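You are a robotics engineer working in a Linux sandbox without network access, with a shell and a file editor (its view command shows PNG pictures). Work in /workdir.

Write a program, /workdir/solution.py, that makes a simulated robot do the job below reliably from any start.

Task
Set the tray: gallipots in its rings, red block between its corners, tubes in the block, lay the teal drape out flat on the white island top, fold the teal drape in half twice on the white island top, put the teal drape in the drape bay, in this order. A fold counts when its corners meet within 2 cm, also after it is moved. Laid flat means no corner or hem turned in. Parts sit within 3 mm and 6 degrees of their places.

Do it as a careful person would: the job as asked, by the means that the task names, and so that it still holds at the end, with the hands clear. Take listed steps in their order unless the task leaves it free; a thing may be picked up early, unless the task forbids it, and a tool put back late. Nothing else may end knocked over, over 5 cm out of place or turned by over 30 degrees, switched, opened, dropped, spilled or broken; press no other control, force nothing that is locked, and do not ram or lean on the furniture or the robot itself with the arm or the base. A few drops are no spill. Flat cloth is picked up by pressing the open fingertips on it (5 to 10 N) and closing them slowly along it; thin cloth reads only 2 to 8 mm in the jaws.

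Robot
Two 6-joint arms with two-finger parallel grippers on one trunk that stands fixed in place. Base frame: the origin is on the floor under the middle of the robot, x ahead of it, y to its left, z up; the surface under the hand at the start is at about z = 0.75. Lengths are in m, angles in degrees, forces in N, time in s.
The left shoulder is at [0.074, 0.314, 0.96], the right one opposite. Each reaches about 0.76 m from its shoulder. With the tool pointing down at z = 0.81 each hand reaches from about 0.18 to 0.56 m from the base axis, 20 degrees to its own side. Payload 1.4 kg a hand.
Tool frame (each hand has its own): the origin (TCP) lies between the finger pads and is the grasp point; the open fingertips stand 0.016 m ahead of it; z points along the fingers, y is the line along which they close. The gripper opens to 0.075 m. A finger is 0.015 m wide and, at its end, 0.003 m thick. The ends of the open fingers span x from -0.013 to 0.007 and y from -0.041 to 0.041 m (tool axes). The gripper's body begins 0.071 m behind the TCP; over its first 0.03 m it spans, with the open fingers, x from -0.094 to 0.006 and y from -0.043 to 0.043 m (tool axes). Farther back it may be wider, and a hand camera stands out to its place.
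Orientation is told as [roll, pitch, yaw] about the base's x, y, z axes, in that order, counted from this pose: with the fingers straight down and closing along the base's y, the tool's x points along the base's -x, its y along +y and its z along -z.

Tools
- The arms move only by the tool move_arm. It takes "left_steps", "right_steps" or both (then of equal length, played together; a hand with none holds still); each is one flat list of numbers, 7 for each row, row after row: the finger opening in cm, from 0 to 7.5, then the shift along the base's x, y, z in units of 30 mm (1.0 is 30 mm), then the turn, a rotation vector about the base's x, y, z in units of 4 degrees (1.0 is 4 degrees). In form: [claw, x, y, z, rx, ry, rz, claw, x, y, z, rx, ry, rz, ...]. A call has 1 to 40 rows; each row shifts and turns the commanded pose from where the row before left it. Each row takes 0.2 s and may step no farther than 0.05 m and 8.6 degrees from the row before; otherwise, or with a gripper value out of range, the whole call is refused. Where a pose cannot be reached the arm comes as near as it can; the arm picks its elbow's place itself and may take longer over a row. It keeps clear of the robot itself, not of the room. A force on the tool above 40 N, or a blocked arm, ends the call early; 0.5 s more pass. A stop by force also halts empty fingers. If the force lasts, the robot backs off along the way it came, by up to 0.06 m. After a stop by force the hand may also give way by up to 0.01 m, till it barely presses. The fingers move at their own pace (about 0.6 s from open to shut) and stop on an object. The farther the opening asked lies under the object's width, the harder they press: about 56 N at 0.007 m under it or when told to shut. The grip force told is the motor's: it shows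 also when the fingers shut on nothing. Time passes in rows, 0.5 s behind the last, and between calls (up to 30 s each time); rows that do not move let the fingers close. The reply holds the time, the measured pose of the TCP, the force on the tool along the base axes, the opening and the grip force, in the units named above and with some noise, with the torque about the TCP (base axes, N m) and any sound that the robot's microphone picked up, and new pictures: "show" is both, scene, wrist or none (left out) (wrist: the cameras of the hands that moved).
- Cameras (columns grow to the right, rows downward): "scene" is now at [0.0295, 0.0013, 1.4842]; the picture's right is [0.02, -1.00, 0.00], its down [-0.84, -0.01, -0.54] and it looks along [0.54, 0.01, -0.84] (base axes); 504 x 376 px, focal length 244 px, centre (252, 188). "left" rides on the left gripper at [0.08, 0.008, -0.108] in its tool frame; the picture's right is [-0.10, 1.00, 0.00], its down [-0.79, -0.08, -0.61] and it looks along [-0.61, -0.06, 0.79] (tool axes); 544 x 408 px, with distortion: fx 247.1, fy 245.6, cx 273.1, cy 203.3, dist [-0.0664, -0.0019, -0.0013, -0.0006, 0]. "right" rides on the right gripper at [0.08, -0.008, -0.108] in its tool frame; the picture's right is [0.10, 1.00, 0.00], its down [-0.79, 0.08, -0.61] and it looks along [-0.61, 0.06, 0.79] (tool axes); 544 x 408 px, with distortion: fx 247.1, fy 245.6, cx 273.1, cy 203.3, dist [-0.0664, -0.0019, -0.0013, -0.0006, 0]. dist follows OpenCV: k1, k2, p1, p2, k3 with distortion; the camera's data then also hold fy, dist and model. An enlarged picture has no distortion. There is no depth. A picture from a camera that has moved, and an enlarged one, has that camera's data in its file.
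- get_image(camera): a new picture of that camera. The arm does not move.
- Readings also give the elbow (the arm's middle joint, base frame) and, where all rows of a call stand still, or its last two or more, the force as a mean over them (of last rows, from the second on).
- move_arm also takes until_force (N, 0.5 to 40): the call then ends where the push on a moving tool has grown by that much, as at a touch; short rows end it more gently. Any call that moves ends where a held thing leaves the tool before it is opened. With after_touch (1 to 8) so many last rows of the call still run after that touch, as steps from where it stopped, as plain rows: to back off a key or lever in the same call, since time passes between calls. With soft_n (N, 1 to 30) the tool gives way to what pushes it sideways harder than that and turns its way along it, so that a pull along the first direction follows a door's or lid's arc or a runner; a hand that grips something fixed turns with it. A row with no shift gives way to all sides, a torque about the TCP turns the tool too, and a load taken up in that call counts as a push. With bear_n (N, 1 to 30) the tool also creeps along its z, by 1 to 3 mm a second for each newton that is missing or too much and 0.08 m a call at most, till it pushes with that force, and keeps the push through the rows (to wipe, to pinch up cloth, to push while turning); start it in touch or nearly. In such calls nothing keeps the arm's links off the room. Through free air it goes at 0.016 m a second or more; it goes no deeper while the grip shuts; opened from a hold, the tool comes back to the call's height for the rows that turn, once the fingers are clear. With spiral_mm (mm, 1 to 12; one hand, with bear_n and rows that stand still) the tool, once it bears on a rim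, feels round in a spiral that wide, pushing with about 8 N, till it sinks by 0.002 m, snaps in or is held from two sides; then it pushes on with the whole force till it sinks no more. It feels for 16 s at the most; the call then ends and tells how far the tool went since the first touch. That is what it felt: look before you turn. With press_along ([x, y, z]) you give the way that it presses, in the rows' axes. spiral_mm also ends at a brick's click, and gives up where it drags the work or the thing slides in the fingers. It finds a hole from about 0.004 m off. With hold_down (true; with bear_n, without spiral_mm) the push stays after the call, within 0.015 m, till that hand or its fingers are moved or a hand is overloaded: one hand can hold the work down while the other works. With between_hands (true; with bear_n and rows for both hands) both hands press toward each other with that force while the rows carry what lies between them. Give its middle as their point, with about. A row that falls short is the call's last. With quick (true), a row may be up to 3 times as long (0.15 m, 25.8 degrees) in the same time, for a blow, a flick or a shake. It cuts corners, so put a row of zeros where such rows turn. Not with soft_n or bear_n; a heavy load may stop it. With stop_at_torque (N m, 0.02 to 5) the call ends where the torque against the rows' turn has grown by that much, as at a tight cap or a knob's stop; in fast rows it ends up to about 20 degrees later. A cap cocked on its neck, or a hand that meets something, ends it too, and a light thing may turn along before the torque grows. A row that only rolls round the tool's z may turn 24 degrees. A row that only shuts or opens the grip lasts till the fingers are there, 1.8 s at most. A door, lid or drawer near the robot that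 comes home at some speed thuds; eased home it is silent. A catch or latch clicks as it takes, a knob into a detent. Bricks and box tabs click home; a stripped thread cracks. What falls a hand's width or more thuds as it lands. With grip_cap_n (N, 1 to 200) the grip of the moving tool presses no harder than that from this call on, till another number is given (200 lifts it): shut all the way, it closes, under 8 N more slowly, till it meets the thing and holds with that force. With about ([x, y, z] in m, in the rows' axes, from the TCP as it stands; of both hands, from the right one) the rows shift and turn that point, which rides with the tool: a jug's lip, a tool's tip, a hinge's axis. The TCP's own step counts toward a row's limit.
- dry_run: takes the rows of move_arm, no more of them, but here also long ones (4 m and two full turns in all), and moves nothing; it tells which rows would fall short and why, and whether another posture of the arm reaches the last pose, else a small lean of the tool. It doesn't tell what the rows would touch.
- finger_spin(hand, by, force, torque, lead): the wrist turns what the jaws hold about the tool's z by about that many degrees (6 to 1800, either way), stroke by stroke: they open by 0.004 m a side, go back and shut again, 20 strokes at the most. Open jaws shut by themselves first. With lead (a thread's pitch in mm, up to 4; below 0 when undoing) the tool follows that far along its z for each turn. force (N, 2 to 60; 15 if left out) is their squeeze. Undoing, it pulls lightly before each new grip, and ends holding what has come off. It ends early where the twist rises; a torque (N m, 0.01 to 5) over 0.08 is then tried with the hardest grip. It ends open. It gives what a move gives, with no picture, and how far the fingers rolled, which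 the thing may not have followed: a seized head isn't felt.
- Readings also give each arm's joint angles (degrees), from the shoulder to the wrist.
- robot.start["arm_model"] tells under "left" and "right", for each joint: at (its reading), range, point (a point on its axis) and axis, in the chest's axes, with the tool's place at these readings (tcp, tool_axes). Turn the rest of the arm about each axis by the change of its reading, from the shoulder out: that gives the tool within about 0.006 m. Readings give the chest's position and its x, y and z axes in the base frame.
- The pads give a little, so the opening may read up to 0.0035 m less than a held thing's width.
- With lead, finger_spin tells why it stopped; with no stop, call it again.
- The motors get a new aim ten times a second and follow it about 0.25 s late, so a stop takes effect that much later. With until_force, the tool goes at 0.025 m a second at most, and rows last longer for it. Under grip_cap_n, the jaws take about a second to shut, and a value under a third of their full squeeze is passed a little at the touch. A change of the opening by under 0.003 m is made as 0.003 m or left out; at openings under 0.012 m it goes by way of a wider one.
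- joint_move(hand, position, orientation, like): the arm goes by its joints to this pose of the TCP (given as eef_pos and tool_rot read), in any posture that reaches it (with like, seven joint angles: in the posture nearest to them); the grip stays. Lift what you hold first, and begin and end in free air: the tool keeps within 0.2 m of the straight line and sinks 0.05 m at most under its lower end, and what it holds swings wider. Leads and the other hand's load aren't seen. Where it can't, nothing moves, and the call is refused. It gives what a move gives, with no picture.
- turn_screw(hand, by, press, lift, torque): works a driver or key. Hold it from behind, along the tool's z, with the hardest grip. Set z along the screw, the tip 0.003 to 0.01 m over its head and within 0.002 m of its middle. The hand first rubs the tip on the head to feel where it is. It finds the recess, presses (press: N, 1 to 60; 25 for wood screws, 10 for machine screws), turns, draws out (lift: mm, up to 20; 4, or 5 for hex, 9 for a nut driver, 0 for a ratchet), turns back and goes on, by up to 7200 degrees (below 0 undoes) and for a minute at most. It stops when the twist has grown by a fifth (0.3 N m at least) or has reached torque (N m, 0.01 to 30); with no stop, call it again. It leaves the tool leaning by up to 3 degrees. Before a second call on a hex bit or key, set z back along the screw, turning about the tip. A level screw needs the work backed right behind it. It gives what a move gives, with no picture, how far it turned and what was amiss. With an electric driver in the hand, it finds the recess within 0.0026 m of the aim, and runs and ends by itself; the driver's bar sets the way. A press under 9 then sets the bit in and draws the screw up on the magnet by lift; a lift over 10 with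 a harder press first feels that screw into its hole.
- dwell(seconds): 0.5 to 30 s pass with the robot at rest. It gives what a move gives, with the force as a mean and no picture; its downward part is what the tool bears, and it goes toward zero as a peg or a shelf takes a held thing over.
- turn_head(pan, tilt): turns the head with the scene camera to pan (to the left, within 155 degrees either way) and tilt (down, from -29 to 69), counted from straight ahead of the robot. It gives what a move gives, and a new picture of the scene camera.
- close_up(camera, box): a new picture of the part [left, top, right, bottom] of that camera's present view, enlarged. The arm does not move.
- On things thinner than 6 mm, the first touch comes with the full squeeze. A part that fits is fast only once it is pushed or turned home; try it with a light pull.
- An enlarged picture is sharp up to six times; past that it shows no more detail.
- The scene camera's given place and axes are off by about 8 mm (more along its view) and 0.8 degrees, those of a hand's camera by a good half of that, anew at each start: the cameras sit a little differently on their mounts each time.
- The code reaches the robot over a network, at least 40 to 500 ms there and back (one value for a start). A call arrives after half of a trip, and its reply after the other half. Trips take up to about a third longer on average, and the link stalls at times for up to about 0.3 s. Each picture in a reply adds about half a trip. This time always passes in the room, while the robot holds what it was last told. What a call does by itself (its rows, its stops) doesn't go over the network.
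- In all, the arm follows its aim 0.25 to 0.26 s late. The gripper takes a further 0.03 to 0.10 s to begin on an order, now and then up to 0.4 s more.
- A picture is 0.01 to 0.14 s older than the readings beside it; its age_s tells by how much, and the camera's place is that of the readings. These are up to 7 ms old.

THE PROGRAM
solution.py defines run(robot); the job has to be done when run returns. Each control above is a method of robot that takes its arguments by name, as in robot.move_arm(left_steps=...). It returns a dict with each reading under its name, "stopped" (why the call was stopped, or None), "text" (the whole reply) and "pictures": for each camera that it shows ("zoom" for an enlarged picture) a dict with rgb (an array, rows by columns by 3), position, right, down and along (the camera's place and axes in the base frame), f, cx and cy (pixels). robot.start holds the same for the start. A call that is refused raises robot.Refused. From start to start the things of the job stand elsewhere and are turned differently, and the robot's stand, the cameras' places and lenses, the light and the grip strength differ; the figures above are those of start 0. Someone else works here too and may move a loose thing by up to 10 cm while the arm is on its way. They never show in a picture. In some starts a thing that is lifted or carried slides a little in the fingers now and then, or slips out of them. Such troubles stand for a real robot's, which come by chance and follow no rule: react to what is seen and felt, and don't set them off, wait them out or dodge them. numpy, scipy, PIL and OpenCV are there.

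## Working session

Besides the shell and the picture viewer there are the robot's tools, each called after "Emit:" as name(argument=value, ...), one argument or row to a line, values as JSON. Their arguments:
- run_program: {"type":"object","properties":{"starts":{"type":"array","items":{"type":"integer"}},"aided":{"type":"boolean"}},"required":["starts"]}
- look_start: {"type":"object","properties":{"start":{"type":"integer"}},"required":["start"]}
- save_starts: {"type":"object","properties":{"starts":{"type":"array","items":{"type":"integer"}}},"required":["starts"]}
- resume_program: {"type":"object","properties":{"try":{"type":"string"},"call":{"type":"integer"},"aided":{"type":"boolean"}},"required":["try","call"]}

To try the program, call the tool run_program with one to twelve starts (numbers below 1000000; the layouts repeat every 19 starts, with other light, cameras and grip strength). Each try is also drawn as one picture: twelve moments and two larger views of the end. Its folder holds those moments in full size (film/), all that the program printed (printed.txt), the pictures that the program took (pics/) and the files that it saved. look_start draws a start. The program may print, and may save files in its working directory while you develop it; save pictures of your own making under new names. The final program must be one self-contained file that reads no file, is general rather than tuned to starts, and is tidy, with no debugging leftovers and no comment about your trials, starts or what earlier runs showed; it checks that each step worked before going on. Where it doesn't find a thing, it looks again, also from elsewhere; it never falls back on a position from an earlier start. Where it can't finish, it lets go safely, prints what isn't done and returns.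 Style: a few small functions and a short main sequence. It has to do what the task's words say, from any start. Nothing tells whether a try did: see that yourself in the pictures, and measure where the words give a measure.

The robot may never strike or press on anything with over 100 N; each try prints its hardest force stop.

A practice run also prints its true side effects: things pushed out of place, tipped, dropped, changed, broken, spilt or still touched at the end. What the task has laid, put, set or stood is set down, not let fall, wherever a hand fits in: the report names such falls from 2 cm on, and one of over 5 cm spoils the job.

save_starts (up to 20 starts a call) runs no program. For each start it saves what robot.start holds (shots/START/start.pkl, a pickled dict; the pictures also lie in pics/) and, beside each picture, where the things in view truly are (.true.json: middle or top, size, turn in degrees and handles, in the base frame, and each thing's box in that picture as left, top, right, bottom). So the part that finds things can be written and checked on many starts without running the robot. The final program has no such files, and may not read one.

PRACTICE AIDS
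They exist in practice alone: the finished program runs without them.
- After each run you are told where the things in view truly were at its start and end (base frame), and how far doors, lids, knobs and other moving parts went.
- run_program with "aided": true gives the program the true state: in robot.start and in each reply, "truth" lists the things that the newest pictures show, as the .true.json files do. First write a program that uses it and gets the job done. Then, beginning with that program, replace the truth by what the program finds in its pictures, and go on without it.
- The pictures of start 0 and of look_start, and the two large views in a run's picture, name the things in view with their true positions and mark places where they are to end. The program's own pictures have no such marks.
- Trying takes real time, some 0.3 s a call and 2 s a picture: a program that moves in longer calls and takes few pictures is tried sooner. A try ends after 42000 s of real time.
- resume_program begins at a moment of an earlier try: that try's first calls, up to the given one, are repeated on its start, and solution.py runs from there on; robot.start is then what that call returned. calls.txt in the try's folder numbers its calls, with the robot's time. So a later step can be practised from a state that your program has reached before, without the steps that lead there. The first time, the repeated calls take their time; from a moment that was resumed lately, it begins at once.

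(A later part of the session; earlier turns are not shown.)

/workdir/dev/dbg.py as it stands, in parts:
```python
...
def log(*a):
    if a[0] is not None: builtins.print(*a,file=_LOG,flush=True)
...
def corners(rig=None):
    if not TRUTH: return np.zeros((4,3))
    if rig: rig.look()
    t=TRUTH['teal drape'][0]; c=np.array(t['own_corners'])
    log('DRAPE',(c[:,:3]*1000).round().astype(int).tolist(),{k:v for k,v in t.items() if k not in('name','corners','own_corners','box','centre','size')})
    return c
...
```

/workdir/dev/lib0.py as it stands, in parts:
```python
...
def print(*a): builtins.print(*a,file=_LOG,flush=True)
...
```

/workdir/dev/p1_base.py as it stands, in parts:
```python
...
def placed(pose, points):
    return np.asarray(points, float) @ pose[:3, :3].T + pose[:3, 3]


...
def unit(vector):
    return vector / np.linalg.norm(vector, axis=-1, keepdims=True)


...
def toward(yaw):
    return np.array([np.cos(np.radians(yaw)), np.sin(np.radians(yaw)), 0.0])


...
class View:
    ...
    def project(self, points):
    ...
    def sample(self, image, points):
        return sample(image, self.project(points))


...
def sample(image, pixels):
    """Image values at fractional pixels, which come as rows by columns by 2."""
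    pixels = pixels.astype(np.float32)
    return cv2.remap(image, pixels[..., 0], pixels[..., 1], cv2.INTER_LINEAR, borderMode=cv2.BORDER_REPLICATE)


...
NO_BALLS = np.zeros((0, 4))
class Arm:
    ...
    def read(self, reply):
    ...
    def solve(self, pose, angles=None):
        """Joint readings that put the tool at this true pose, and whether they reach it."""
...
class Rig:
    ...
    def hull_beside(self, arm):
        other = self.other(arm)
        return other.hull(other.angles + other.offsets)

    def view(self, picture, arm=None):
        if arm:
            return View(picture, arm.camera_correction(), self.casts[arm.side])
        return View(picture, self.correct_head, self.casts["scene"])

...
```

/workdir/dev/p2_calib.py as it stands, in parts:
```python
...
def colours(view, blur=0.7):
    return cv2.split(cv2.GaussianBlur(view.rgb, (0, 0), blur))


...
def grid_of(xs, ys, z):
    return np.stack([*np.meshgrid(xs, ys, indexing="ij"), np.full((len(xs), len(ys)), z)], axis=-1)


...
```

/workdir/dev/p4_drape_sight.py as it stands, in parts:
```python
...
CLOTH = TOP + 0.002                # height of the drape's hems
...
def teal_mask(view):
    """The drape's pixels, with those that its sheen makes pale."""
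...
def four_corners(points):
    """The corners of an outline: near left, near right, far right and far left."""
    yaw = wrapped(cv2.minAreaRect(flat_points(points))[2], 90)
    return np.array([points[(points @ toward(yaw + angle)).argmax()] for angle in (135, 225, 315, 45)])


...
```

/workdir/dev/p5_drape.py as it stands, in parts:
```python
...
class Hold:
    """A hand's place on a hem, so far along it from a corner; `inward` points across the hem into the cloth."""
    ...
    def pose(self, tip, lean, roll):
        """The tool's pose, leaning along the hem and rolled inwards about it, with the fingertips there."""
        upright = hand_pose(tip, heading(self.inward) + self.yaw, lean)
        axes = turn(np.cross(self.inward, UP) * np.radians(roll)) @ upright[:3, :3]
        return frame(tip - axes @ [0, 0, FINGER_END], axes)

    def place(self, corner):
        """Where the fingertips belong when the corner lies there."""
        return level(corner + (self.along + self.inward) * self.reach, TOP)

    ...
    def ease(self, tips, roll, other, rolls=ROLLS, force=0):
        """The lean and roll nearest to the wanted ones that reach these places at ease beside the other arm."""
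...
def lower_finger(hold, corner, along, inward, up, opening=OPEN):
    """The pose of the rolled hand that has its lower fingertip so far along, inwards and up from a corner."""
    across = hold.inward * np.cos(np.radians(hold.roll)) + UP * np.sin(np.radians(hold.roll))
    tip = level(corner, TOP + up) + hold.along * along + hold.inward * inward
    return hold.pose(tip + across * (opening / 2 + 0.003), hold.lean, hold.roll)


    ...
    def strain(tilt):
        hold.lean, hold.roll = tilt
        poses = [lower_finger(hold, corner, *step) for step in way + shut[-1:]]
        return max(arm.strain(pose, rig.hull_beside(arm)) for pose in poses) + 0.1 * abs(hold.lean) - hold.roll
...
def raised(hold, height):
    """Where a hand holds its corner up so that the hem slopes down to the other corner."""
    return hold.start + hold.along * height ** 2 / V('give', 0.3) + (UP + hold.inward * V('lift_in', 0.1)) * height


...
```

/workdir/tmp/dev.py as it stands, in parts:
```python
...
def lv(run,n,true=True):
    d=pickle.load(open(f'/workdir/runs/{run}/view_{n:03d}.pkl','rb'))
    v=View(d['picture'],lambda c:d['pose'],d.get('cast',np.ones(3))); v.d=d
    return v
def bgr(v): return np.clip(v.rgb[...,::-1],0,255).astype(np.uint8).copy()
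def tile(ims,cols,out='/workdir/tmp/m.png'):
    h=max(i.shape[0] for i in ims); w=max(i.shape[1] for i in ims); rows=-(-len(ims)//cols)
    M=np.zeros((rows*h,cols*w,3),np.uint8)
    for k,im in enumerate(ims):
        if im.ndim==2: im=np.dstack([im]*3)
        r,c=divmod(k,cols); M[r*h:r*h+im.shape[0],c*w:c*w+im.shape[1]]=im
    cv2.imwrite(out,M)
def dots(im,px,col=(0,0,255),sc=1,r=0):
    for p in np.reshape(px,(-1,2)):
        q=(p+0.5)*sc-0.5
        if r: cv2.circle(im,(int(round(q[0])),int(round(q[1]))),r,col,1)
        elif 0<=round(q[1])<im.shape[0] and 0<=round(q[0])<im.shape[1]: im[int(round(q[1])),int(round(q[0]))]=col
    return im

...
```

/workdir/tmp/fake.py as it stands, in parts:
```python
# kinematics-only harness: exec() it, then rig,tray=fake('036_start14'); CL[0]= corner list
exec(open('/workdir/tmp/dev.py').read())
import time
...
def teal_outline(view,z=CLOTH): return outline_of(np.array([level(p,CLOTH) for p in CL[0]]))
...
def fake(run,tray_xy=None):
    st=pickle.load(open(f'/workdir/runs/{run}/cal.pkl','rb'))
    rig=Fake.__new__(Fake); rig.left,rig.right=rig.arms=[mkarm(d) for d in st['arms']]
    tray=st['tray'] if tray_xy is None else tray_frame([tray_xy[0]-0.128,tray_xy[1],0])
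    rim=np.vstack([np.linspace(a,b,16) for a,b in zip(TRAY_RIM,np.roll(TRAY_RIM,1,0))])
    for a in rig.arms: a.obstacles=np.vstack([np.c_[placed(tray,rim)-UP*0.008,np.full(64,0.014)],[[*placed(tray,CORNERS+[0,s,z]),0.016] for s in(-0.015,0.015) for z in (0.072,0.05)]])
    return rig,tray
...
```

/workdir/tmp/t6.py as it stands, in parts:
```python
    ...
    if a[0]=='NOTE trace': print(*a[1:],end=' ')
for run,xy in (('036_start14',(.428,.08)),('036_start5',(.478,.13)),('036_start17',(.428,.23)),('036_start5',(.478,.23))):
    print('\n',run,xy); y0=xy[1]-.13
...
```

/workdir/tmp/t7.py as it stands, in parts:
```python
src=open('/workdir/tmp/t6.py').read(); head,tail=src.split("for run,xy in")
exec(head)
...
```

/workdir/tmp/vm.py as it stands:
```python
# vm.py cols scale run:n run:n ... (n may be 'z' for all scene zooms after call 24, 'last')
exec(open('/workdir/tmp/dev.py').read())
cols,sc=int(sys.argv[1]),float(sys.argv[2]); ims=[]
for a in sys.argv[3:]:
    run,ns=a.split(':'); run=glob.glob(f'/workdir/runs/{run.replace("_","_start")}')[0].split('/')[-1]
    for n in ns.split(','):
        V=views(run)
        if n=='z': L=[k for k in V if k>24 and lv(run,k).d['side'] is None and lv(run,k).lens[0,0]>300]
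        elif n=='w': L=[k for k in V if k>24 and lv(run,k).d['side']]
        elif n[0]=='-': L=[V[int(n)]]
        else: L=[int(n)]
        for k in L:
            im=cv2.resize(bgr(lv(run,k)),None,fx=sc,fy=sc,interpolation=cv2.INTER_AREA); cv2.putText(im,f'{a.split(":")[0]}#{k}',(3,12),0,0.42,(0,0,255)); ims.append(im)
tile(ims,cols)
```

View /workdir/tmp/m.png

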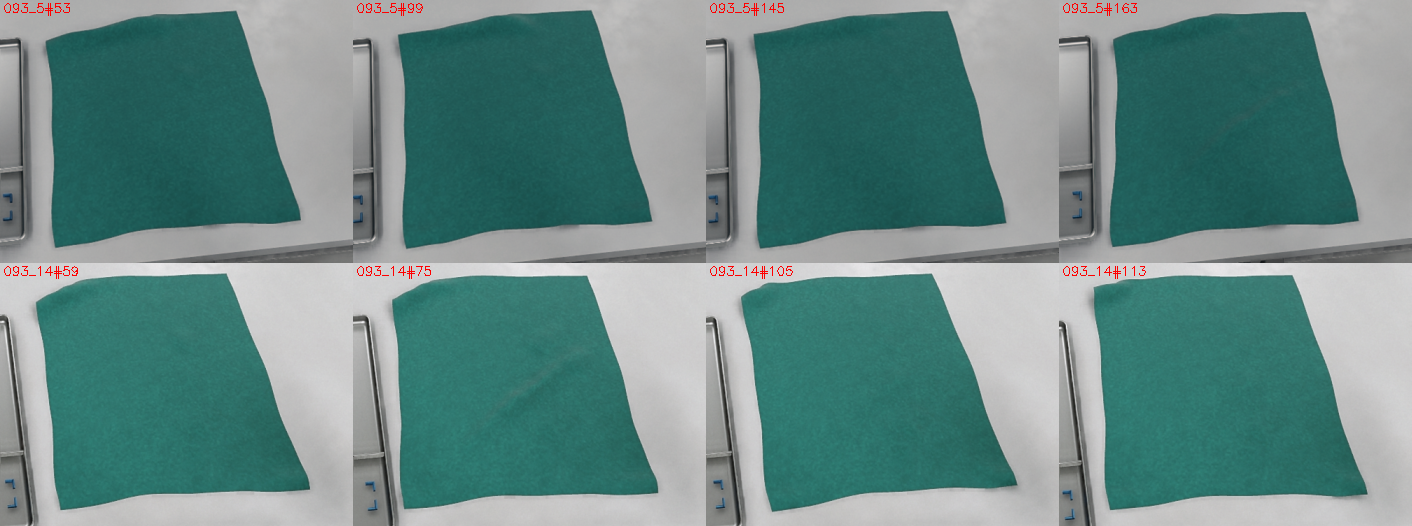

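```bash
cd /workdir && for s in 9 14 2 11; do n=$(grep -m1 PEEKW runs/093_start$s/log.txt | cut -d' ' -f2); p=$(grep -B40 -m1 PEEKW runs/093_start$s/log.txt | grep "^PEEK " | tail -1 | cut -d' ' -f2); g=$(grep -B12 -m1 PEEKW runs/093_start$s/log.txt | grep "get_image" | tail -1 | sed 's/#//; s/ .*//'); a="$a 093_$s:$p,$g,$n"; done; python3 tmp/vm.py 6 0.55 $a > /dev/null; grep -B14 -A3 -m1 PEEKW runs/093_start14/log.txt | cut -c1-200;  grep -B10 -A3 -m1 PEEKW runs/093_start9/log.txt | cut -c1-200
```

```text
#180 move_arm t=412.8 | l n=9 at [ 0.3745 -0.166   0.8415] err [ 0.6  3.2 -0.6][-0.  -0.4  0.6  0.1  0.9  0.6] F[-3.6  4.1 -1.6] w=0.0026 g=51.5 
#181 turn_head t=414.1 {'pan': -6, 'tilt': 58}
#182 close_up t=None {'camera': 'scene', 'box': [256, 132, 373, 219]}
PEEK 182
NOTE trace right -24 54 2
#183 move_arm t=418.9 | r n=13 at [ 0.338  -0.3259  0.8385] err [-0.9  0.9 -2.9][0.1 0.5 0.  0.1 0.4 0.1] F[-0.3 -1.1  2.1] w=0.0749 g=0.0 
#184 move_arm t=420.2 | r n=2 at [ 0.3365 -0.3265  0.8031] err [-2.4  0.2 -0.3][-0.3 -0.3  0.   1.2  0.  -0.5] F[-0.3  2.1  3. ] w=0.0749 g=0.2 
#185 move_arm t=422.4 | r n=7 at [ 0.3403 -0.3275  0.7915] err [ 1.3 -0.8  0.2][ 0.1  0.  -0.3  0.2  0.   0.1] F[-3.4  2.5 10.4] w=0.0746 g=0.0 
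#186 get_image t=None {'camera': 'right'} taken
NOTE trace corner [-12, -2, 0] swing [-27, 18, 0]
#187 move_arm t=427.8 | r n=20 at [ 0.3753 -0.3145  0.795 ] err [1.3 1.  0.7][ 0.3 -0.  -0.2  0.   0.   0.6] F[ 0.4  2.6 -4.6] w=0.0749 g=0.0 
#188 move_arm t=430.1 | r n=7 at [ 0.3511 -0.3161  0.7689] err [-0.9  0.9 -0.1][ 0.   0.   0.   0.3 -0.2 -0.2] F[ 0.2 -0.3  3. ] w=0.0 g=36.6 
NOTE key traced r 0.0
#189 close_up t=None {'camera': 'right', 'box': [185, 130, 355, 257]}
PEEKW 189
#190 get_image t=None {'camera': 'scene'} taken
DRAPE [[696, -319, 760], [361, -320, 759], [351, -330, 751], [704, -309, 751]] {'top_z': 0.847, 'lies_open': 0.44}
NOTE key t [[-8, -10, 9], [10, 10, 8]] max 16
NOTE trace right -24 54 2
#121 move_arm t=253.6 | r n=13 at [ 0.3416 -0.326   0.8406] err [-0.5 -0.3 -0.8][-0.1  0.2  0.   0.1  0.   0.1] F[ 0.2 -1.1  2.9] w=0.075 g=0.0 
#122 move_arm t=254.6 | r n=2 at [ 0.3414 -0.3262  0.802 ] err [-0.7 -0.5 -1.4][-0.2  0.4  0.2 -0.7 -0.  -0. ] F[-1.9  0.5  4.1] w=0.075 g=0.0 
#123 move_arm t=256.6 | r n=7 at [ 0.3462 -0.3295  0.7904] err [ 4.  -3.7 -1. ][ 0.2 -0.  -0.6 -0.3  0.9 -0.2] F[-2.9  1.5 10.7] w=0.0743 g=0.1 
#124 get_image t=None {'camera': 'right'} taken
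NOTE trace corner [-12, -9, 0] swing [-30, 22, 0]
#125 move_arm t=261.5 | r n=20 at [ 0.3795 -0.323   0.7959] err [ 2.1 -1.3  1.5][ 0.1 -0.4 -0.3  0.4  0.2 -0. ] F[ 0.3  1.6 -2.5] w=0.075 g=0.2 
#126 move_arm t=263.5 | r n=7 at [ 0.3517 -0.3206  0.7685] err [-3.6  2.2 -0.4][-0.1 -0.1  0.4  0.7 -0.1 -0.2] F[ 1.4 -0.1  4.2] w=0.0017 g=58.4 
NOTE key traced r 0.0017
#127 close_up t=None {'camera': 'right', 'box': [185, 130, 355, 257]}
PEEKW 127
#128 get_image t=None {'camera': 'scene'} taken
DRAPE [[694, -310, 764], [351, -322, 772], [346, -323, 751], [700, -303, 751]] {'top_z': 0.837, 'lies_open': 0.44}
NOTE key t [[-6, -7, 13], [5, 1, 21]] max 21
```

View /workdir/tmp/m.png

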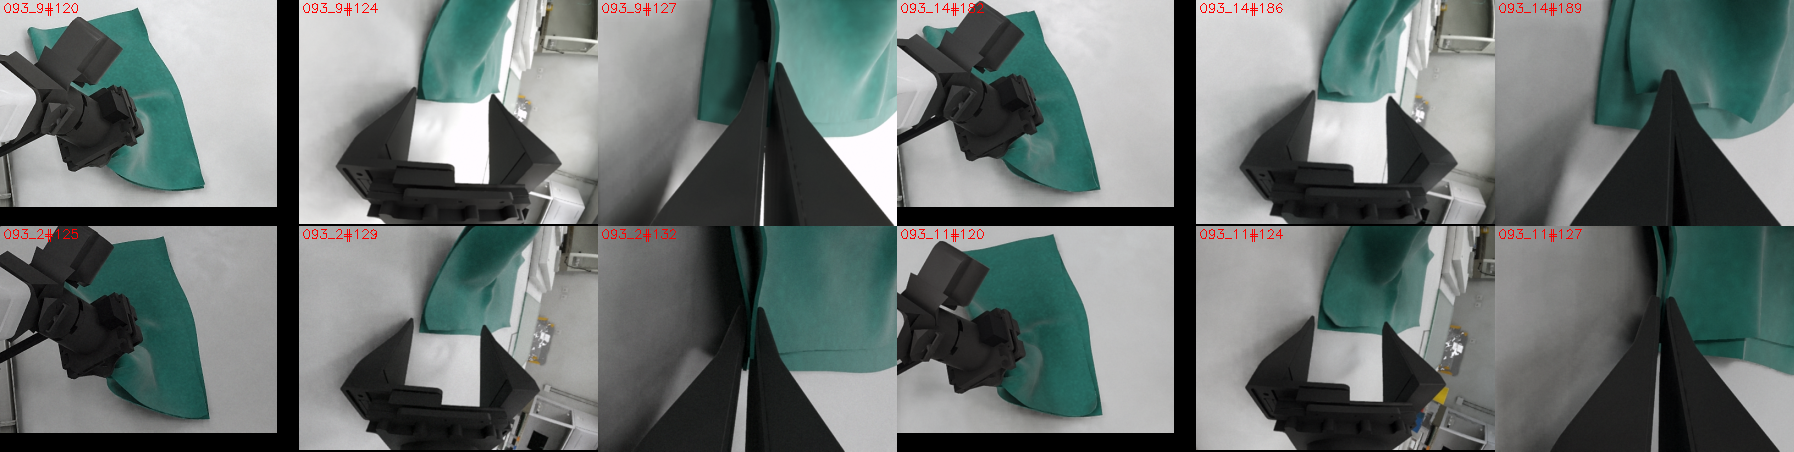

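```bash
cd /workdir && cat > tmp/t8.py <<'E'
src=open('/workdir/tmp/t6.py').read(); exec(src.split("for run,xy in")[0])
way = [(0.01, -0.02, 0.05), (0.01, -0.02, 0.0), (0.09, -0.02, 0.006), (0.09, 0.038, 0.0), (0.02, 0.028, 0.0),(0.02,0.028,0.006,0)]
def best(rig,hold,corner):
    o=[]
    for hold.lean in ((-30,-24,-18,-12) if hold.arm is rig.right else (0,12,18,24,30)):
        for hold.roll in (54,48,42):
            o.append((max(hold.arm.strain(lower_finger(hold,corner,*s),rig.hull_beside(hold.arm)) for s in way)+54-hold.roll,hold.lean,hold.roll))
    c,l,r=min(o); return '%3d(%3d,%d)'%(min(c,999),l,r)
def put_at(hold,tip,tilt):
    hold.yaw,hold.lean,hold.roll=tilt; t=hold.ease([tip],hold.roll,NO_BALLS); a=hold.arm; a.angles=a.solve(hold.pose(tip,*t))[0]; return t
for run,xy in (('093_start13',(.428,.23)),('093_start3',(.478,.23))):
  for x in (0.385,0.41,0.435):
    for y in (-0.065,-0.1,-0.13,-0.16):
        rig,tray=fake(run,xy); L=Hold(rig.left,np.array([x,y,CLOTH]),toward(-90),.014,toward(0)); R=Hold(rig.right,np.array([x,y-.205,CLOTH]),toward(90),.02,toward(0))
        L.start=L.place(L.corner); t=put_at(L,raised(L,.08),(-90,42,0))
        out=[best(rig,R,R.corner+[dx,.013,0]) for dx in (-.045,-.025)]
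        R.start=R.corner+[-.005,.033,0]; t2=put_at(R,raised(R,.075),(-90,-48,-6))
        out+=[best(rig,L,L.corner+[dx,-.006,0]) for dx in (-.042,-.025)]
        print(run[-2:],x,y,*map(int,t+t2),*out,flush=True)
E
sed -i "s#st=pickle.load(open(f'/workdir/runs/{run}/cal.pkl','rb'))#st=pickle.load(open([f for n in ('cal','set_tubes') for f in glob.glob(f'/workdir/runs/{run}/{n}.pkl')][0],'rb'))#" tmp/fake.py; python3 tmp/t8.py
```

```text
13 0.385 -0.065 42 0 -36 -6   6(-30,48)   6(-30,48)   0( 12,54)   0( 12,54)
13 0.385 -0.1 42 0 -36 -6   6(-30,48)   6(-30,48)   0( 12,54)   0( 12,54)
13 0.385 -0.13 42 0 -36 -6   6(-30,48)   0(-24,54)   0( 24,54)   0( 18,54)
13 0.385 -0.16 42 0 -36 -6   0(-24,54)   0(-24,54)   0( 30,54)   0( 24,54)
13 0.41 -0.065 42 0 -36 -6   6(-30,48)   0(-24,54)   0( 12,54)   0( 12,54)
13 0.41 -0.1 42 0 -36 -6   0(-24,54)   0(-24,54)   0( 12,54)   0( 12,54)
13 0.41 -0.13 42 0 -36 -6   0(-24,54)   0(-24,54)   0( 18,54)   0( 18,54)
13 0.41 -0.16 42 6 -36 -6   0(-24,54)   0(-24,54)   0( 24,54)   0( 30,54)
13 0.435 -0.065 42 0 -36 -6   0(-24,54)   0(-24,54)   0( 12,54)   0( 12,54)
13 0.435 -0.1 42 0 -36 -6   0(-24,54)   0(-24,54)   0( 12,54)   0( 18,54)
13 0.435 -0.13 42 0 -36 -6   0(-24,54)   0(-24,54)   0( 24,54)   0( 24,54)
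13 0.435 -0.16 42 12 -36 -6   0(-24,54)   0(-24,54)   0( 30,54)   0( 30,54)
t3 0.385 -0.065 42 0 -36 -6   6(-30,48)   6(-30,48)   0( 30,54)   0( 12,54)
t3 0.385 -0.1 42 0 -36 -6   6(-30,48)   6(-30,48)   6( 12,48)   0( 12,54)
t3 0.385 -0.13 42 0 -36 -6   6(-30,48)   0(-24,54)   6( 18,48)   0( 18,54)
t3 0.385 -0.16 42 0 -36 -6   0(-24,54)   0(-24,54)   6( 30,48)   0( 24,54)
t3 0.41 -0.065 42 0 -36 -6   6(-30,48)   0(-24,54)   0( 12,54)   0( 12,54)
t3 0.41 -0.1 42 0 -36 -6   6(-30,48)   0(-24,54)   0( 12,54)   0( 12,54)
t3 0.41 -0.13 42 0 -36 -6   0(-24,54)   0(-24,54)   0( 18,54)   0( 24,54)
t3 0.41 -0.16 42 6 -36 -6   0(-24,54)   0(-24,54)   0( 30,54)   0( 30,54)
t3 0.435 -0.065 42 0 -36 -6   0(-24,54)   0(-24,54)   0( 12,54)   0( 12,54)
t3 0.435 -0.1 42 0 -36 -6   0(-24,54)   0(-24,54)   0( 12,54)   0( 18,54)
t3 0.435 -0.13 42 6 -36 -6   0(-24,54)   0(-24,54)   0( 24,54)   0( 24,54)
t3 0.435 -0.16 42 12 -36 -6   0(-24,54)   0(-24,54)   0( 30,54)   0( 30,54)
```

```bash
cd /workdir && for s in 3 13; do sed -n '/NOTE turned/,/NOTE trace right/p' runs/093_start$s/log.txt | cut -c1-150; grep -B1 "NOTE turned" runs/093_start$s/log.txt | head -1; done; a=""; for s in 0 3 13 2 9; do a="$a 093_$s:$(sed -n '/NOTE turned/,/NOTE trace left/p' runs/093_start$s/log.txt | grep "close_up.*scene" | sed 's/#//; s/ .*//' | paste -sd,)"; done; python3 tmp/vm.py 7 0.45 $a >/dev/null
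```

```text
NOTE turned [[-2, 1, 6], [-7, 22, 20]] max 30
DUMP turned at call 107
#108 turn_head t=255.9 {'pan': -6, 'tilt': 58}
#109 close_up t=None {'camera': 'scene', 'box': [202, 150, 314, 234]}
#110 move_arm t=261.7 | r n=19 at [ 0.486  -0.0583  0.8062] err [-3.9  1.2 -2. ][ 0.2 -0.2  0.8 -0.1 -0.4  0.1] F[-9.3 -5.5 -0.3] w=0.0122 g=0.0 
#111 move_arm t=263.2 | r n=2 at [ 0.4866 -0.0591  0.7773] err [-3.4  0.3 -2.8][ 0.2  0.2  0.3  0.2 -0.   0.1] F[-6.1 -4.5  1.7] w=0.0122 g=0.0 
#112 move_arm t=265.6 | r n=7 at [ 0.4873 -0.0584  0.7691] err [-2.7  1.   1.1][ 0.2 -0.3  0.4  0.2  0.   0.1] F[-5.6 -2.3  7.4] w=0.012 g=0.0 
#113 move_arm t=269.0 | r n=12 at [ 0.5133 -0.1386  0.768 ] err [-2.1 -3.9  0.6][-0.2 -0.5  0.9  0.   0.4  0.2] F[4.1 2.9 4.3] w=0.0122 g=0.5 
#114 move_arm t=270.9 | r n=4 at [ 0.5123 -0.1383  0.8119] err [-0.9  0.5 -1.1][ 0.1 -0.1  0.5 -0.3  0.2  0.2] F[ 2.4  1.6 -1.9] w=0.0122 g=0.1 
#115 move_arm t=275.3 | r n=17 at [ 0.1686 -0.5324  0.9441] err [-1.5 -2.3  4.3][-0.2 -0.2 -0.7  0.5  0.4 -0.4] F[ 1.4 -2.6  1.6] w=0.0122 g=0.0 
#116 turn_head t=276.7 {'pan': -6, 'tilt': 58}
#117 close_up t=None {'camera': 'scene', 'box': [218, 143, 330, 227]}
#118 move_arm t=283.4 | l n=24 at [ 0.3225 -0.0586  0.8336] err [-2.1  2.1 -2.4][ 0.1  0.1  0.4  0.1 -0.1 -0.4] F[-3.   6.7 -0.5] w=0.0643 g=0.1 
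#119 get_image t=None {'camera': 'left'} taken
#120 move_arm t=285.9 | l n=4 at [ 0.3251 -0.0638  0.7733] err [ 0.7  0.  -2.7][-0.1  0.7 -0.8  0.8 -0.2  0. ] F[ 2.9 -3.5 -1. ] w=0.0643 g=0.0 
#121 move_arm t=288.3 | l n=7 at [ 0.3228 -0.0655  0.7626] err [-1.8 -1.6 -1.4][ 0.1  0.4 -0.5  0.6 -0.4  0.1] F[-0.2  1.6 12.8] w=0.064 g=0.0 
#122 move_arm t=290.4 | l n=7 at [ 0.3248 -0.0697  0.7669] err [ 2.  -4.1  3.4][ 0.  -0.1 -0.3 -0.6 -0.2 -0.2] F[ 0.2 -0.6  0.3] w=0.0489 g=0.0  stopp
#123 move_arm t=292.6 | l n=1 at [ 0.3241 -0.069   0.7664] err [ 1.3 -3.4  2.8][ 0.1 -0.1 -0.3 -0.4 -0.1 -0.1] F[ 1.1 -0.4  0.9] w=0.0027 g=53.1 
NOTE key gather l 0.0027 lean 30 [13. 19.]
#124 move_arm t=293.9 | l n=2 at [ 0.3213 -0.06    0.7714] err [-0.9  5.3 -5. ][-0.3  0.4  0.1  0.8 -0.1 -0. ] F[-1.7  0.9 -2. ] w=0.0027 g=53.2 
#125 move_arm t=296.5 | l n=8 at [ 0.3231 -0.0669  0.8279] err [-1.   4.  -4.3][-0.   0.2  0.2  0.6  0.6  0.5] F[-0.8  0.8  0. ] w=0.0027 g=53.2 
#126 turn_head t=297.9 {'pan': -6, 'tilt': 58}
#127 close_up t=None {'camera': 'scene', 'box': [219, 149, 323, 227]}
PEEK 127
NOTE trace right -24 54 999
DRAPE [[672, -148, 757], [363, -166, 771], [370, -188, 751], [674, -149, 751]] {'top_z': 0.779, 'lies_open': 0.47}
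NOTE turned [[-2, -5, 6], [1, 10, 18]] max 20
DUMP turned at call 104
#105 turn_head t=227.4 {'pan': -6, 'tilt': 58}
#106 close_up t=None {'camera': 'scene', 'box': [183, 135, 335, 248]}
#107 move_arm t=232.4 | r n=18 at [ 0.4873 -0.0557  0.8081] err [-2.   2.6  0.1][ 0.2 -0.1  0.1  0.  -0.5  0. ] F[3.2 1.4 0. ] w=0.0122 g=0.0 
#108 move_arm t=233.5 | r n=2 at [ 0.4894 -0.0588  0.779 ] err [ 0.2 -0.5 -1. ][-0.1 -0.1  0.4 -0.4 -0.2  0.1] F[3.  2.  0.8] w=0.0122 g=0.0 
#109 move_arm t=235.7 | r n=7 at [ 0.4877 -0.0586  0.7669] err [-1.4 -0.3 -1. ][0.1 0.  0.2 0.1 0.1 0. ] F[5.  4.6 7.7] w=0.0122 g=0.1 
#110 move_arm t=239.6 | r n=15 at [ 0.5431 -0.1528  0.7681] err [ 0.4 -6.8  1.2][-0.3 -0.2  0.3  0.3  1.3  0.1] F[-7.5 -0.7  5.6] w=0.0122 g=0.9 
#111 move_arm t=241.2 | r n=4 at [ 0.5433 -0.1535  0.8113] err [ 0.2 -0.3 -1.8][ 0.1  0.2  0.1 -0.3  0.4  0.1] F[ 3.3  1.4 -1.1] w=0.0122 g=0.1 
#112 move_arm t=245.3 | r n=17 at [ 0.1703 -0.5325  0.9421] err [ 0.3 -2.5  2.2][-0.1  0.  -0.6  0.1  0.2 -0. ] F[ 1.5 -2.1  1.4] w=0.0122 g=0.1 
#113 turn_head t=246.5 {'pan': -6, 'tilt': 58}
#114 close_up t=None {'camera': 'scene', 'box': [211, 123, 351, 227]}
#115 move_arm t=252.2 | l n=22 at [ 0.3632 -0.0654  0.837 ] err [ 1.8 -2.2  1.3][ 0.1  0.7 -1.7  0.8  0.  -0.3] F[-5.1  6.4 -0.9] w=0.064 g=0.1 
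#116 get_image t=None {'camera': 'left'} taken
#117 move_arm t=254.6 | l n=6 at [ 0.3645 -0.0626  0.7739] err [0.2 1.1 0. ][-0.2 -0.1 -0.   0.4 -0.3 -0.1] F[ 3.1 -4.3 -1.6] w=0.064 g=0.0 
#118 move_arm t=256.7 | l n=7 at [ 0.3606 -0.061   0.7622] err [-3.7  2.8  0.3][ 0.2 -0.6  0.7  0.4  0.1  0.1] F[-2.9  4.3 14.9] w=0.0636 g=0.1 
#119 move_arm t=257.9 | l n=2 at [ 0.3641 -0.0592  0.7705] err [ 0.3  4.1 -3.4][-0.3  0.2  0.8 -0.7  0.1  0.1] F[-0.3 -0.2 -3.1] w=0.064 g=0.0 
#120 move_arm t=260.1 | l n=7 at [ 0.3632 -0.064   0.7608] err [-0.7 -0.6 -1. ][ 0.   0.2 -0.2  0.2 -0.3 -0.3] F[-1.8  2.5 11.8] w=0.0636 g=0.0 
#121 move_arm t=263.1 | l n=7 at [ 0.3608 -0.0639  0.7607] err [-2.2  0.  -1.4][ 0.3 -0.1  1.2 -1.7  0.2  0.3] F[0.3 0.3 5.9] w=0.0022 g=57.5 
NOTE key gather l 0.0022 lean 42 [11. 14.]
#122 move_arm t=264.4 | l n=3 at [ 0.3646 -0.0635  0.7742] err [1.4 0.5 0.4][-0.2  0.  -0.2  0.2  0.  -0. ] F[ 0.7  0.5 -1.7] w=0.0022 g=57.4 
#123 move_arm t=266.6 | l n=7 at [ 0.3698 -0.0719  0.8354] err [ 3.4 -0.3  3.4][-0.2 -0.4  0.  -0.5  0.3  0.3] F[-3.6  3.2  0.1] w=0.0022 g=57.1 
#124 turn_head t=267.9 {'pan': -6, 'tilt': 58}
#125 close_up t=None {'camera': 'scene', 'box': [216, 129, 348, 227]}
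PEEK 125
NOTE trace right -24 42 46
DRAPE [[667, -137, 757], [325, -169, 769], [324, -179, 751], [669, -132, 751]] {'top_z': 0.769, 'lies_open': 0.51}
```

View /workdir/tmp/m.png

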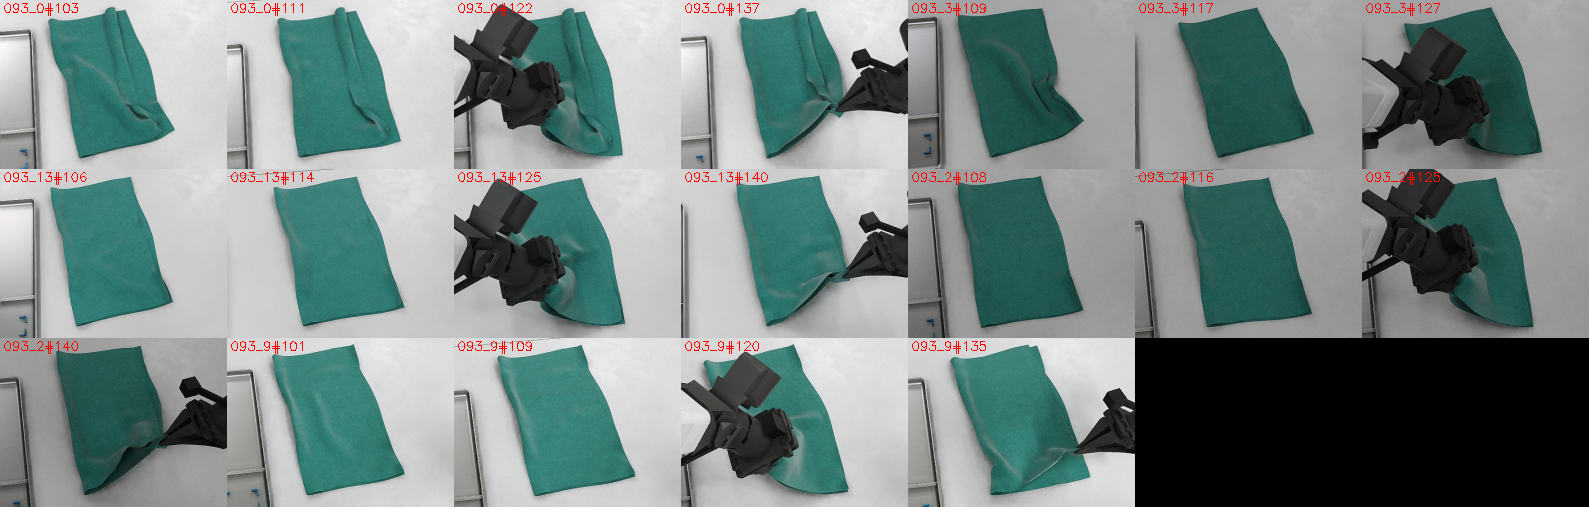

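```bash
cd /workdir && for s in 0 1 4 2 3 6 9 10 11 13; do echo -n "$s: "; sed -n '/DUMP lay_flat/,/DUMP fold_once/p' runs/093_start$s/log.txt | grep -B1 "NOTE release" | python3 -c "
import sys,re,numpy as np
L=sys.stdin.read().split('\n'); c=np.array(eval(L[0][6:L[0].index('{')])); print('A-D',c[0]-c[3],'B-C',c[1]-c[2],re.sub(r\", 'y', \[[^]]*\]|'|,\",'',L[1][13:]))"; done; echo; for s in 2 6 10 11; do echo -n "$s: "; sed -n '/DUMP turned/,/DUMP fold_again/p' runs/093_start$s/log.txt | grep -B1 "NOTE release" | tail -2 | python3 -c "
import sys,re,numpy as np
L=sys.stdin.read().split('\n'); c=np.array(eval(L[0][6:L[0].index('{')])); print('B-D',c[1]-c[3],'C-D',c[2]-c[3],re.sub(r\", 'y', \[[^]]*\]|'|,\",'',L[1][13:]))"; done; grep -h "NOTE closer" runs/081*/log.txt runs/080*/log.txt | cut -d' ' -f3 | paste -sd' '; python3 tmp/vm.py 4 0.6 093_0:86 093_1:86 093_4:84 093_3:94 093_2:167 093_6:155 093_10:157 093_11:162 093_2:214 093_6:201 093_10:201 093_11:210 > /dev/null
```

```text
0: A-D [-42  -7  30] B-C [-43  22  26] [([-40 -15 28] took [34 11] z [0.11 -0.0 -0.99]) ([-39 20 26] took [33 15] z [-0.39 -0.0 -0.92])]
1: A-D [-45  -7  29] B-C [-38   6  30] [([-43 -19 28] took [35 15] z [0.1 -0.0 -0.99]) ([-39 18 29] took [32 14] z [-0.41 -0.01 -0.91])]
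4: A-D [-40  -6  28] B-C [-45   8  25] [([-41 -15 27] took [32 12] z [0.4 0.01 -0.92]) ([-44 19 25] took [34 13] z [-0.21 -0.0 -0.98])]
2: A-D [-43  -6  31] B-C [-40   7  30] [([-43 -19 28] took [36 15] z [0.31 0.0 -0.95]) ([-38 19 28] took [32 15] z [-0.31 0.01 -0.95])]
3: A-D [-49  -4  31] B-C [-46   9  25] [([-41 -19 27] took [33 15] z [0.0 0.0 -1.0]) ([-41 18 25] took [34 14] z [-0.39 -0.0 -0.92])]
6: A-D [-44  -5  29] B-C [-44  11  23] [([-41 -17 28] took [34 15] z [0.1 0.0 -0.99]) ([-43 19 22] took [34 13] z [-0.31 0.0 -0.95])]
9: A-D [-38  -9  28] B-C [-45  12  31] [([-40 -21 29] took [33 16] z [0.4 -0.1 -0.91]) ([-43 22 26] took [33 16] z [-0.31 -0.0 -0.95])]
10: A-D [-40  -5  24] B-C [-39   6  32] [([-41 -14 26] took [33 12] z [0.41 -0.0 -0.91]) ([-39 18 28] took [33 13] z [-0.21 -0.0 -0.98])]
11: A-D [-44  -5  31] B-C [-41   8  27] [([-43 -17 28] took [36 14] z [-0.1 0.01 -1.0]) ([-38 21 27] took [31 15] z [-0.4 -0.0 -0.92])]
13: A-D [-41  -8  32] B-C [-42   6  29] [([-41 -18 28] took [34 13] z [-0.1 0.0 -0.99]) ([-42 17 26] took [33 13] z [-0.4 -0.01 -0.92])]

2: B-D [-24  14  37] C-D [-27   8  35] [([-28 -28 17] took [14 23] z [0.01 -0.41 -0.91]) ([-30 24 17] took [14 23] z [-0.38 0.41 -0.83])]
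6: B-D [-22  13  38] C-D [-28   3  27] [([-27 -28 15] took [14 23] z [-0.07 -0.41 -0.91]) ([-31 23 17] took [14 23] z [-0.38 0.39 -0.84])]
10: B-D [-20   8  33] C-D [-22   2  31] [([-28 -26 15] took [14 23] z [0.0 -0.41 -0.91]) ([-29 25 15] took [14 23] z [-0.44 0.42 -0.79])]
11: B-D [-38  15  20] C-D [-39  10  20] [([-24 -33 17] took [14 23] z [-0.15 -0.45 -0.88]) ([-32 26 19] took [14 23] z [-0.48 0.41 -0.78])]
0 0 0 0 0.0053 0.0063 0 0 0 0 0 0 0 0 0 0 0.0045 0.0063 0 0 0 0.0115 0.014 0.0132 0 0 0 0.0001 0.0017 0.0032 0 0 0 0 0 0 0 0.0003 0 0 0 0 0 0 0 0 0 0 0 0 0 0 0 0 0 0.004 0.0061 0.0094 0.011 0.0088 0 0 0.0047 0 0.0015 0.0034 0 0.0062 0.0083 0 0 0 0 0 0 0 0 0 0 0 0.0011 0.0066 0.0096 0.0069 0 0 0 0.0019 0.0061 0.0074 0 0.0049 0.0069 0 0 0 0.0027 0.0041 0.0064
```

View /workdir/tmp/m.png

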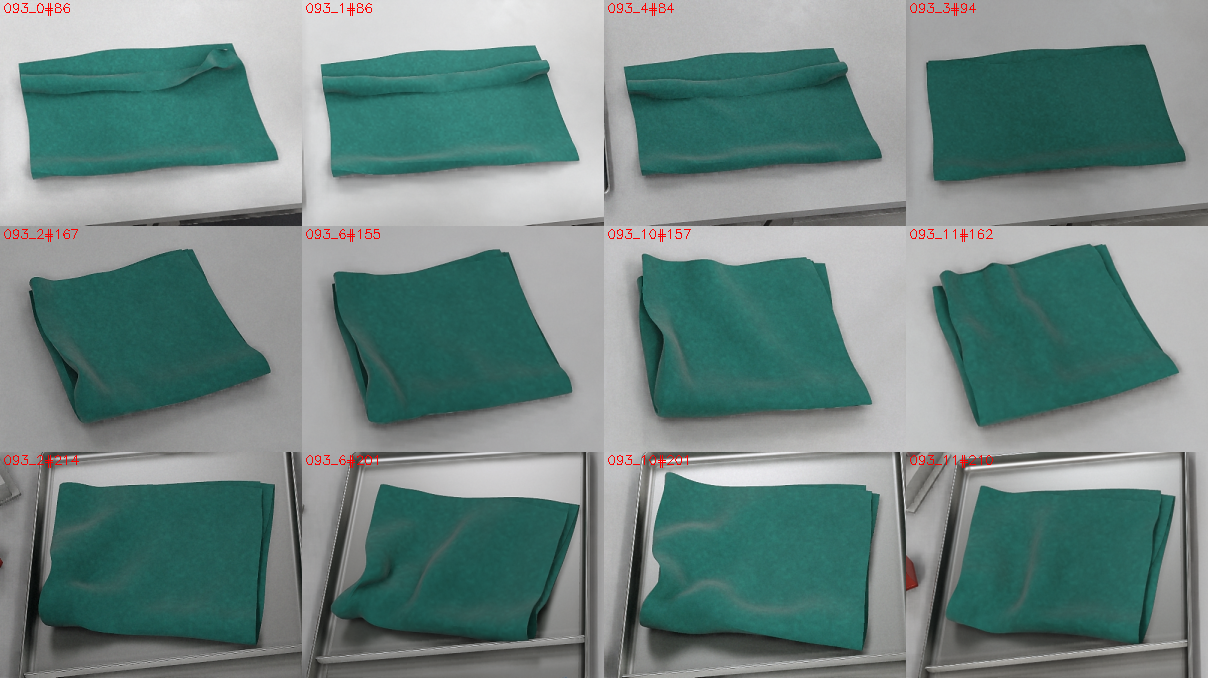

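```bash
cd /workdir && cat tmp/dev.py | head -30; cat > tmp/lip.py <<'E'
exec(open('/workdir/tmp/dev.py').read())
import re
def edge_map(view, corners):
    left,right=corners[3],corners[2]; way=unit([1,1,-1,-1]@corners)
    grid=np.linspace(left,right,60)[3:-3]+np.arange(0,0.09,0.001)[:,None,None]*way
    shade=np.log(view.sample(colours(view)[1],grid)+10)
    return np.abs(shade[3:]-shade[:-3])
ims=[]
for d in sorted(glob.glob('/workdir/runs/093_*')+glob.glob('/workdir/runs/08[01]_*')+glob.glob('/workdir/runs/07[78]_*')):
    t=open(d+'/log.txt').read(); m=re.search(r'NOTE (fold1|fold_once) (.*)',t)
    if not m: continue
    n=int(re.findall(r"#(\d+) close_up t=None \{'camera': 'scene'",t[:m.start()])[-1]); run=d.split('/')[-1]
    v=lv(run,n); c=four_corners(teal_outline(v)); e=edge_map(v,c)
    r=e[22:75].max(0)
    print(run,n,m.group(2),np.percentile(r,[25,50,75,90]).round(2),r[:6].mean().round(2),r[-6:].mean().round(2))
E
python3 tmp/lip.py
```

```text
import sys,glob,pickle,numpy as np,cv2
np.set_printoptions(precision=4,suppress=True,linewidth=200)
src=''.join(open(f).read() for f in sorted(glob.glob('/workdir/dev/p[0-9]_*.py')))
exec(compile(src,'sol','exec'),globals())
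def lv(run,n,true=True):
    d=pickle.load(open(f'/workdir/runs/{run}/view_{n:03d}.pkl','rb'))
    v=View(d['picture'],lambda c:d['pose'],d.get('cast',np.ones(3))); v.d=d
    return v
def bgr(v): return np.clip(v.rgb[...,::-1],0,255).astype(np.uint8).copy()
def tile(ims,cols,out='/workdir/tmp/m.png'):
    h=max(i.shape[0] for i in ims); w=max(i.shape[1] for i in ims); rows=-(-len(ims)//cols)
    M=np.zeros((rows*h,cols*w,3),np.uint8)
    for k,im in enumerate(ims):
        if im.ndim==2: im=np.dstack([im]*3)
        r,c=divmod(k,cols); M[r*h:r*h+im.shape[0],c*w:c*w+im.shape[1]]=im
    cv2.imwrite(out,M)
def dots(im,px,col=(0,0,255),sc=1,r=0):
    for p in np.reshape(px,(-1,2)):
        q=(p+0.5)*sc-0.5
        if r: cv2.circle(im,(int(round(q[0])),int(round(q[1]))),r,col,1)
        elif 0<=round(q[1])<im.shape[0] and 0<=round(q[0])<im.shape[1]: im[int(round(q[1])),int(round(q[0]))]=col
    return im

def mkarm(d):
    d=dict(obstacles=np.zeros((0,4)))|d
    a=Arm.__new__(Arm); a.__dict__.update(d); return a
def arm_of(v): return mkarm(v.d['state'][0 if v.d['side']=='left' else 1])
def views(run): return sorted(int(f.split('_')[-1][:-4]) for f in glob.glob(f'/workdir/runs/{run}/view_*.pkl'))
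077_start0 89 [[5, -14, 10], [10, -51, 14]] max 53 [0.06 0.07 0.22 0.33] 0.06 0.06
077_start10 87 [[9, -7, 8], [3, -2, 8]] max 13 [0.05 0.06 0.06 0.07] 0.07 0.05
077_start11 89 [[9, -5, 4], [-5, 11, 13]] max 17 [0.04 0.05 0.06 0.06] 0.05 0.04
077_start14 95 [[2, -12, 7], [3, -3, 4]] max 14 [0.05 0.05 0.06 0.07] 0.06 0.05
077_start2 95 [[8, -13, 0], [2, -3, 5]] max 15 [0.06 0.07 0.08 0.09] 0.06 0.05
077_start3 98 [[11, -6, 0], [11, -4, 3]] max 12 [0.05 0.06 0.06 0.07] 0.06 0.05
078_start0 89 [[-26, 0, 26], [-4, 16, 13]] max 36 [0.04 0.05 0.06 0.17] 0.3 0.04
078_start10 93 [[-10, 4, 0], [-13, 27, 13]] max 32 [0.05 0.06 0.07 0.08] 0.06 0.07
078_start11 97 [[-1, -1, 4], [-4, 10, 12]] max 16 [0.04 0.05 0.06 0.06] 0.05 0.05
078_start14 100 [[-5, 6, 10], [0, 27, 13]] max 29 [0.04 0.05 0.06 0.06] 0.05 0.05
078_start2 95 [[-4, 1, 4], [9, 7, 6]] max 12 [0.06 0.06 0.07 0.08] 0.07 0.06
078_start3 99 [[2, 8, 2], [12, 11, 3]] max 16 [0.05 0.06 0.06 0.08] 0.05 0.05
080_start0 109 [[4, -9, 4], [0, 1, 15]] max 15 [0.05 0.06 0.06 0.07] 0.05 0.06
080_start1 95 [[-80, -15, 18], [-78, 20, 3]] max 83 [0.2  0.31 0.45 0.49] 0.52 0.39
080_start10 92 [[12, -5, 1], [6, 7, 16]] max 18 [0.05 0.06 0.07 0.07] 0.06 0.06
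080_start11 87 [[-5, -2, 9], [-17, 13, 17]] max 27 [0.04 0.05 0.05 0.07] 0.05 0.05
080_start12 95 [[8, -9, 2], [-8, 2, 5]] max 12 [0.05 0.06 0.07 0.09] 0.06 0.06
080_start13 100 [[-2, 3, 11], [3, 9, 14]] max 16 [0.04 0.05 0.05 0.06] 0.05 0.04
080_start14 87 [[3, -2, 13], [-1, 5, 7]] max 13 [0.04 0.05 0.06 0.07] 0.05 0.06
080_start2 94 [[-3, -4, 12], [-5, 6, 14]] max 16 [0.05 0.06 0.07 0.08] 0.05 0.06
080_start3 97 [[-80, -33, 3], [4, 8, 12]] max 86 [0.05 0.06 0.12 0.48] 0.22 0.05
080_start4 87 [[-51, -9, 13], [-1, 10, 17]] max 53 [0.06 0.07 0.11 0.58] 0.65 0.07
080_start5 98 [[7, -4, 10], [1, 3, 7]] max 12 [0.04 0.05 0.05 0.06] 0.04 0.05
080_start9 92 [[-23, -2, -2], [6, 4, 3]] max 23 [0.05 0.06 0.09 0.21] 0.17 0.06
081_start0 88 [[-5, -3, 10], [-10, 9, 15]] max 20 [0.05 0.06 0.07 0.07] 0.06 0.05
081_start10 84 [[4, -5, 11], [-3, 6, 16]] max 17 [0.05 0.06 0.07 0.07] 0.07 0.07
081_start13 93 [[-12, 0, 11], [-14, 5, 16]] max 21 [0.04 0.05 0.06 0.07] 0.05 0.06
081_start15 96 [[-58, 1, 4], [-71, 3, 4]] max 71 [0.09 0.14 0.21 0.33] 0.19 0.25
081_start2 94 [[-5, -5, 16], [-7, 7, 18]] max 20 [0.06 0.06 0.07 0.08] 0.06 0.07
081_start4 86 [[1, -1, 7], [1, 7, 13]] max 14 [0.05 0.06 0.07 0.08] 0.06 0.07
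093_start0 86 [[-53, -2, 4], [-30, 26, 28]] max 53 [0.22 0.28 0.38 0.48] 0.2 0.41
093_start1 86 [[-54, -1, 4], [-57, -1, 4]] max 57 [0.15 0.19 0.25 0.31] 0.24 0.26
093_start10 83 [[8, -7, 11], [-2, 3, 15]] max 15 [0.05 0.06 0.07 0.07] 0.05 0.05
093_start11 86 [[1, -4, 8], [-7, 6, 16]] max 18 [0.04 0.05 0.05 0.06] 0.04 0.04
093_start13 91 [[4, -5, 7], [-6, 4, 17]] max 18 [0.04 0.04 0.06 0.06] 0.04 0.05
093_start14 149 [[8, -10, 9], [-4, 4, 15]] max 16 [0.04 0.05 0.06 0.07] 0.04 0.06
093_start2 91 [[1, -5, 12], [-3, 4, 14]] max 14 [0.06 0.06 0.07 0.08] 0.06 0.06
093_start3 94 [[-2, -5, 9], [-11, 8, 18]] max 22 [0.05 0.06 0.07 0.08] 0.05 0.05
093_start4 84 [[-53, -2, 2], [-57, 0, 4]] max 57 [0.15 0.2  0.26 0.3 ] 0.27 0.25
093_start6 82 [[1, -5, 10], [-3, 6, 15]] max 16 [0.04 0.05 0.06 0.07] 0.04 0.04
093_start9 86 [[7, -8, 12], [-2, 3, 11]] max 16 [0.05 0.05 0.06 0.07] 0.06 0.05
```

```bash
cd /workdir && cat > tmp/layer.py <<'E'
exec(open('/workdir/tmp/dev.py').read())
import re
ims=[]
for d in sorted(glob.glob('/workdir/runs/'+sys.argv[1]+'_*')):
    t=open(d+'/log.txt').read(); run=d.split('/')[-1]
    for m in re.finditer(r'traced (.) ([0-9.]+).*?PEEKW (\d+)',t,re.S):
        v=lv(run,int(m.group(3))); g=placed(v.d['tool'],grid_of(np.arange(-0.002,0.0121,0.002),np.arange(-0.022,-0.0079,0.002),0.016))
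        f=v.sample(teal_mask(v).astype(np.float32),g).mean()
        im=cv2.resize(dots(bgr(v),v.project(g),r=1)[:330,100:450],None,fx=.55,fy=.55,interpolation=cv2.INTER_AREA); cv2.putText(im,f'{run[9:]}{m.group(1)} {m.group(2)} {f:.2f}',(3,175),0,0.45,(0,255,255)); ims.append(im)
tile(ims,7)
E
python3 tmp/layer.py 093
```

```text
(no output)
```

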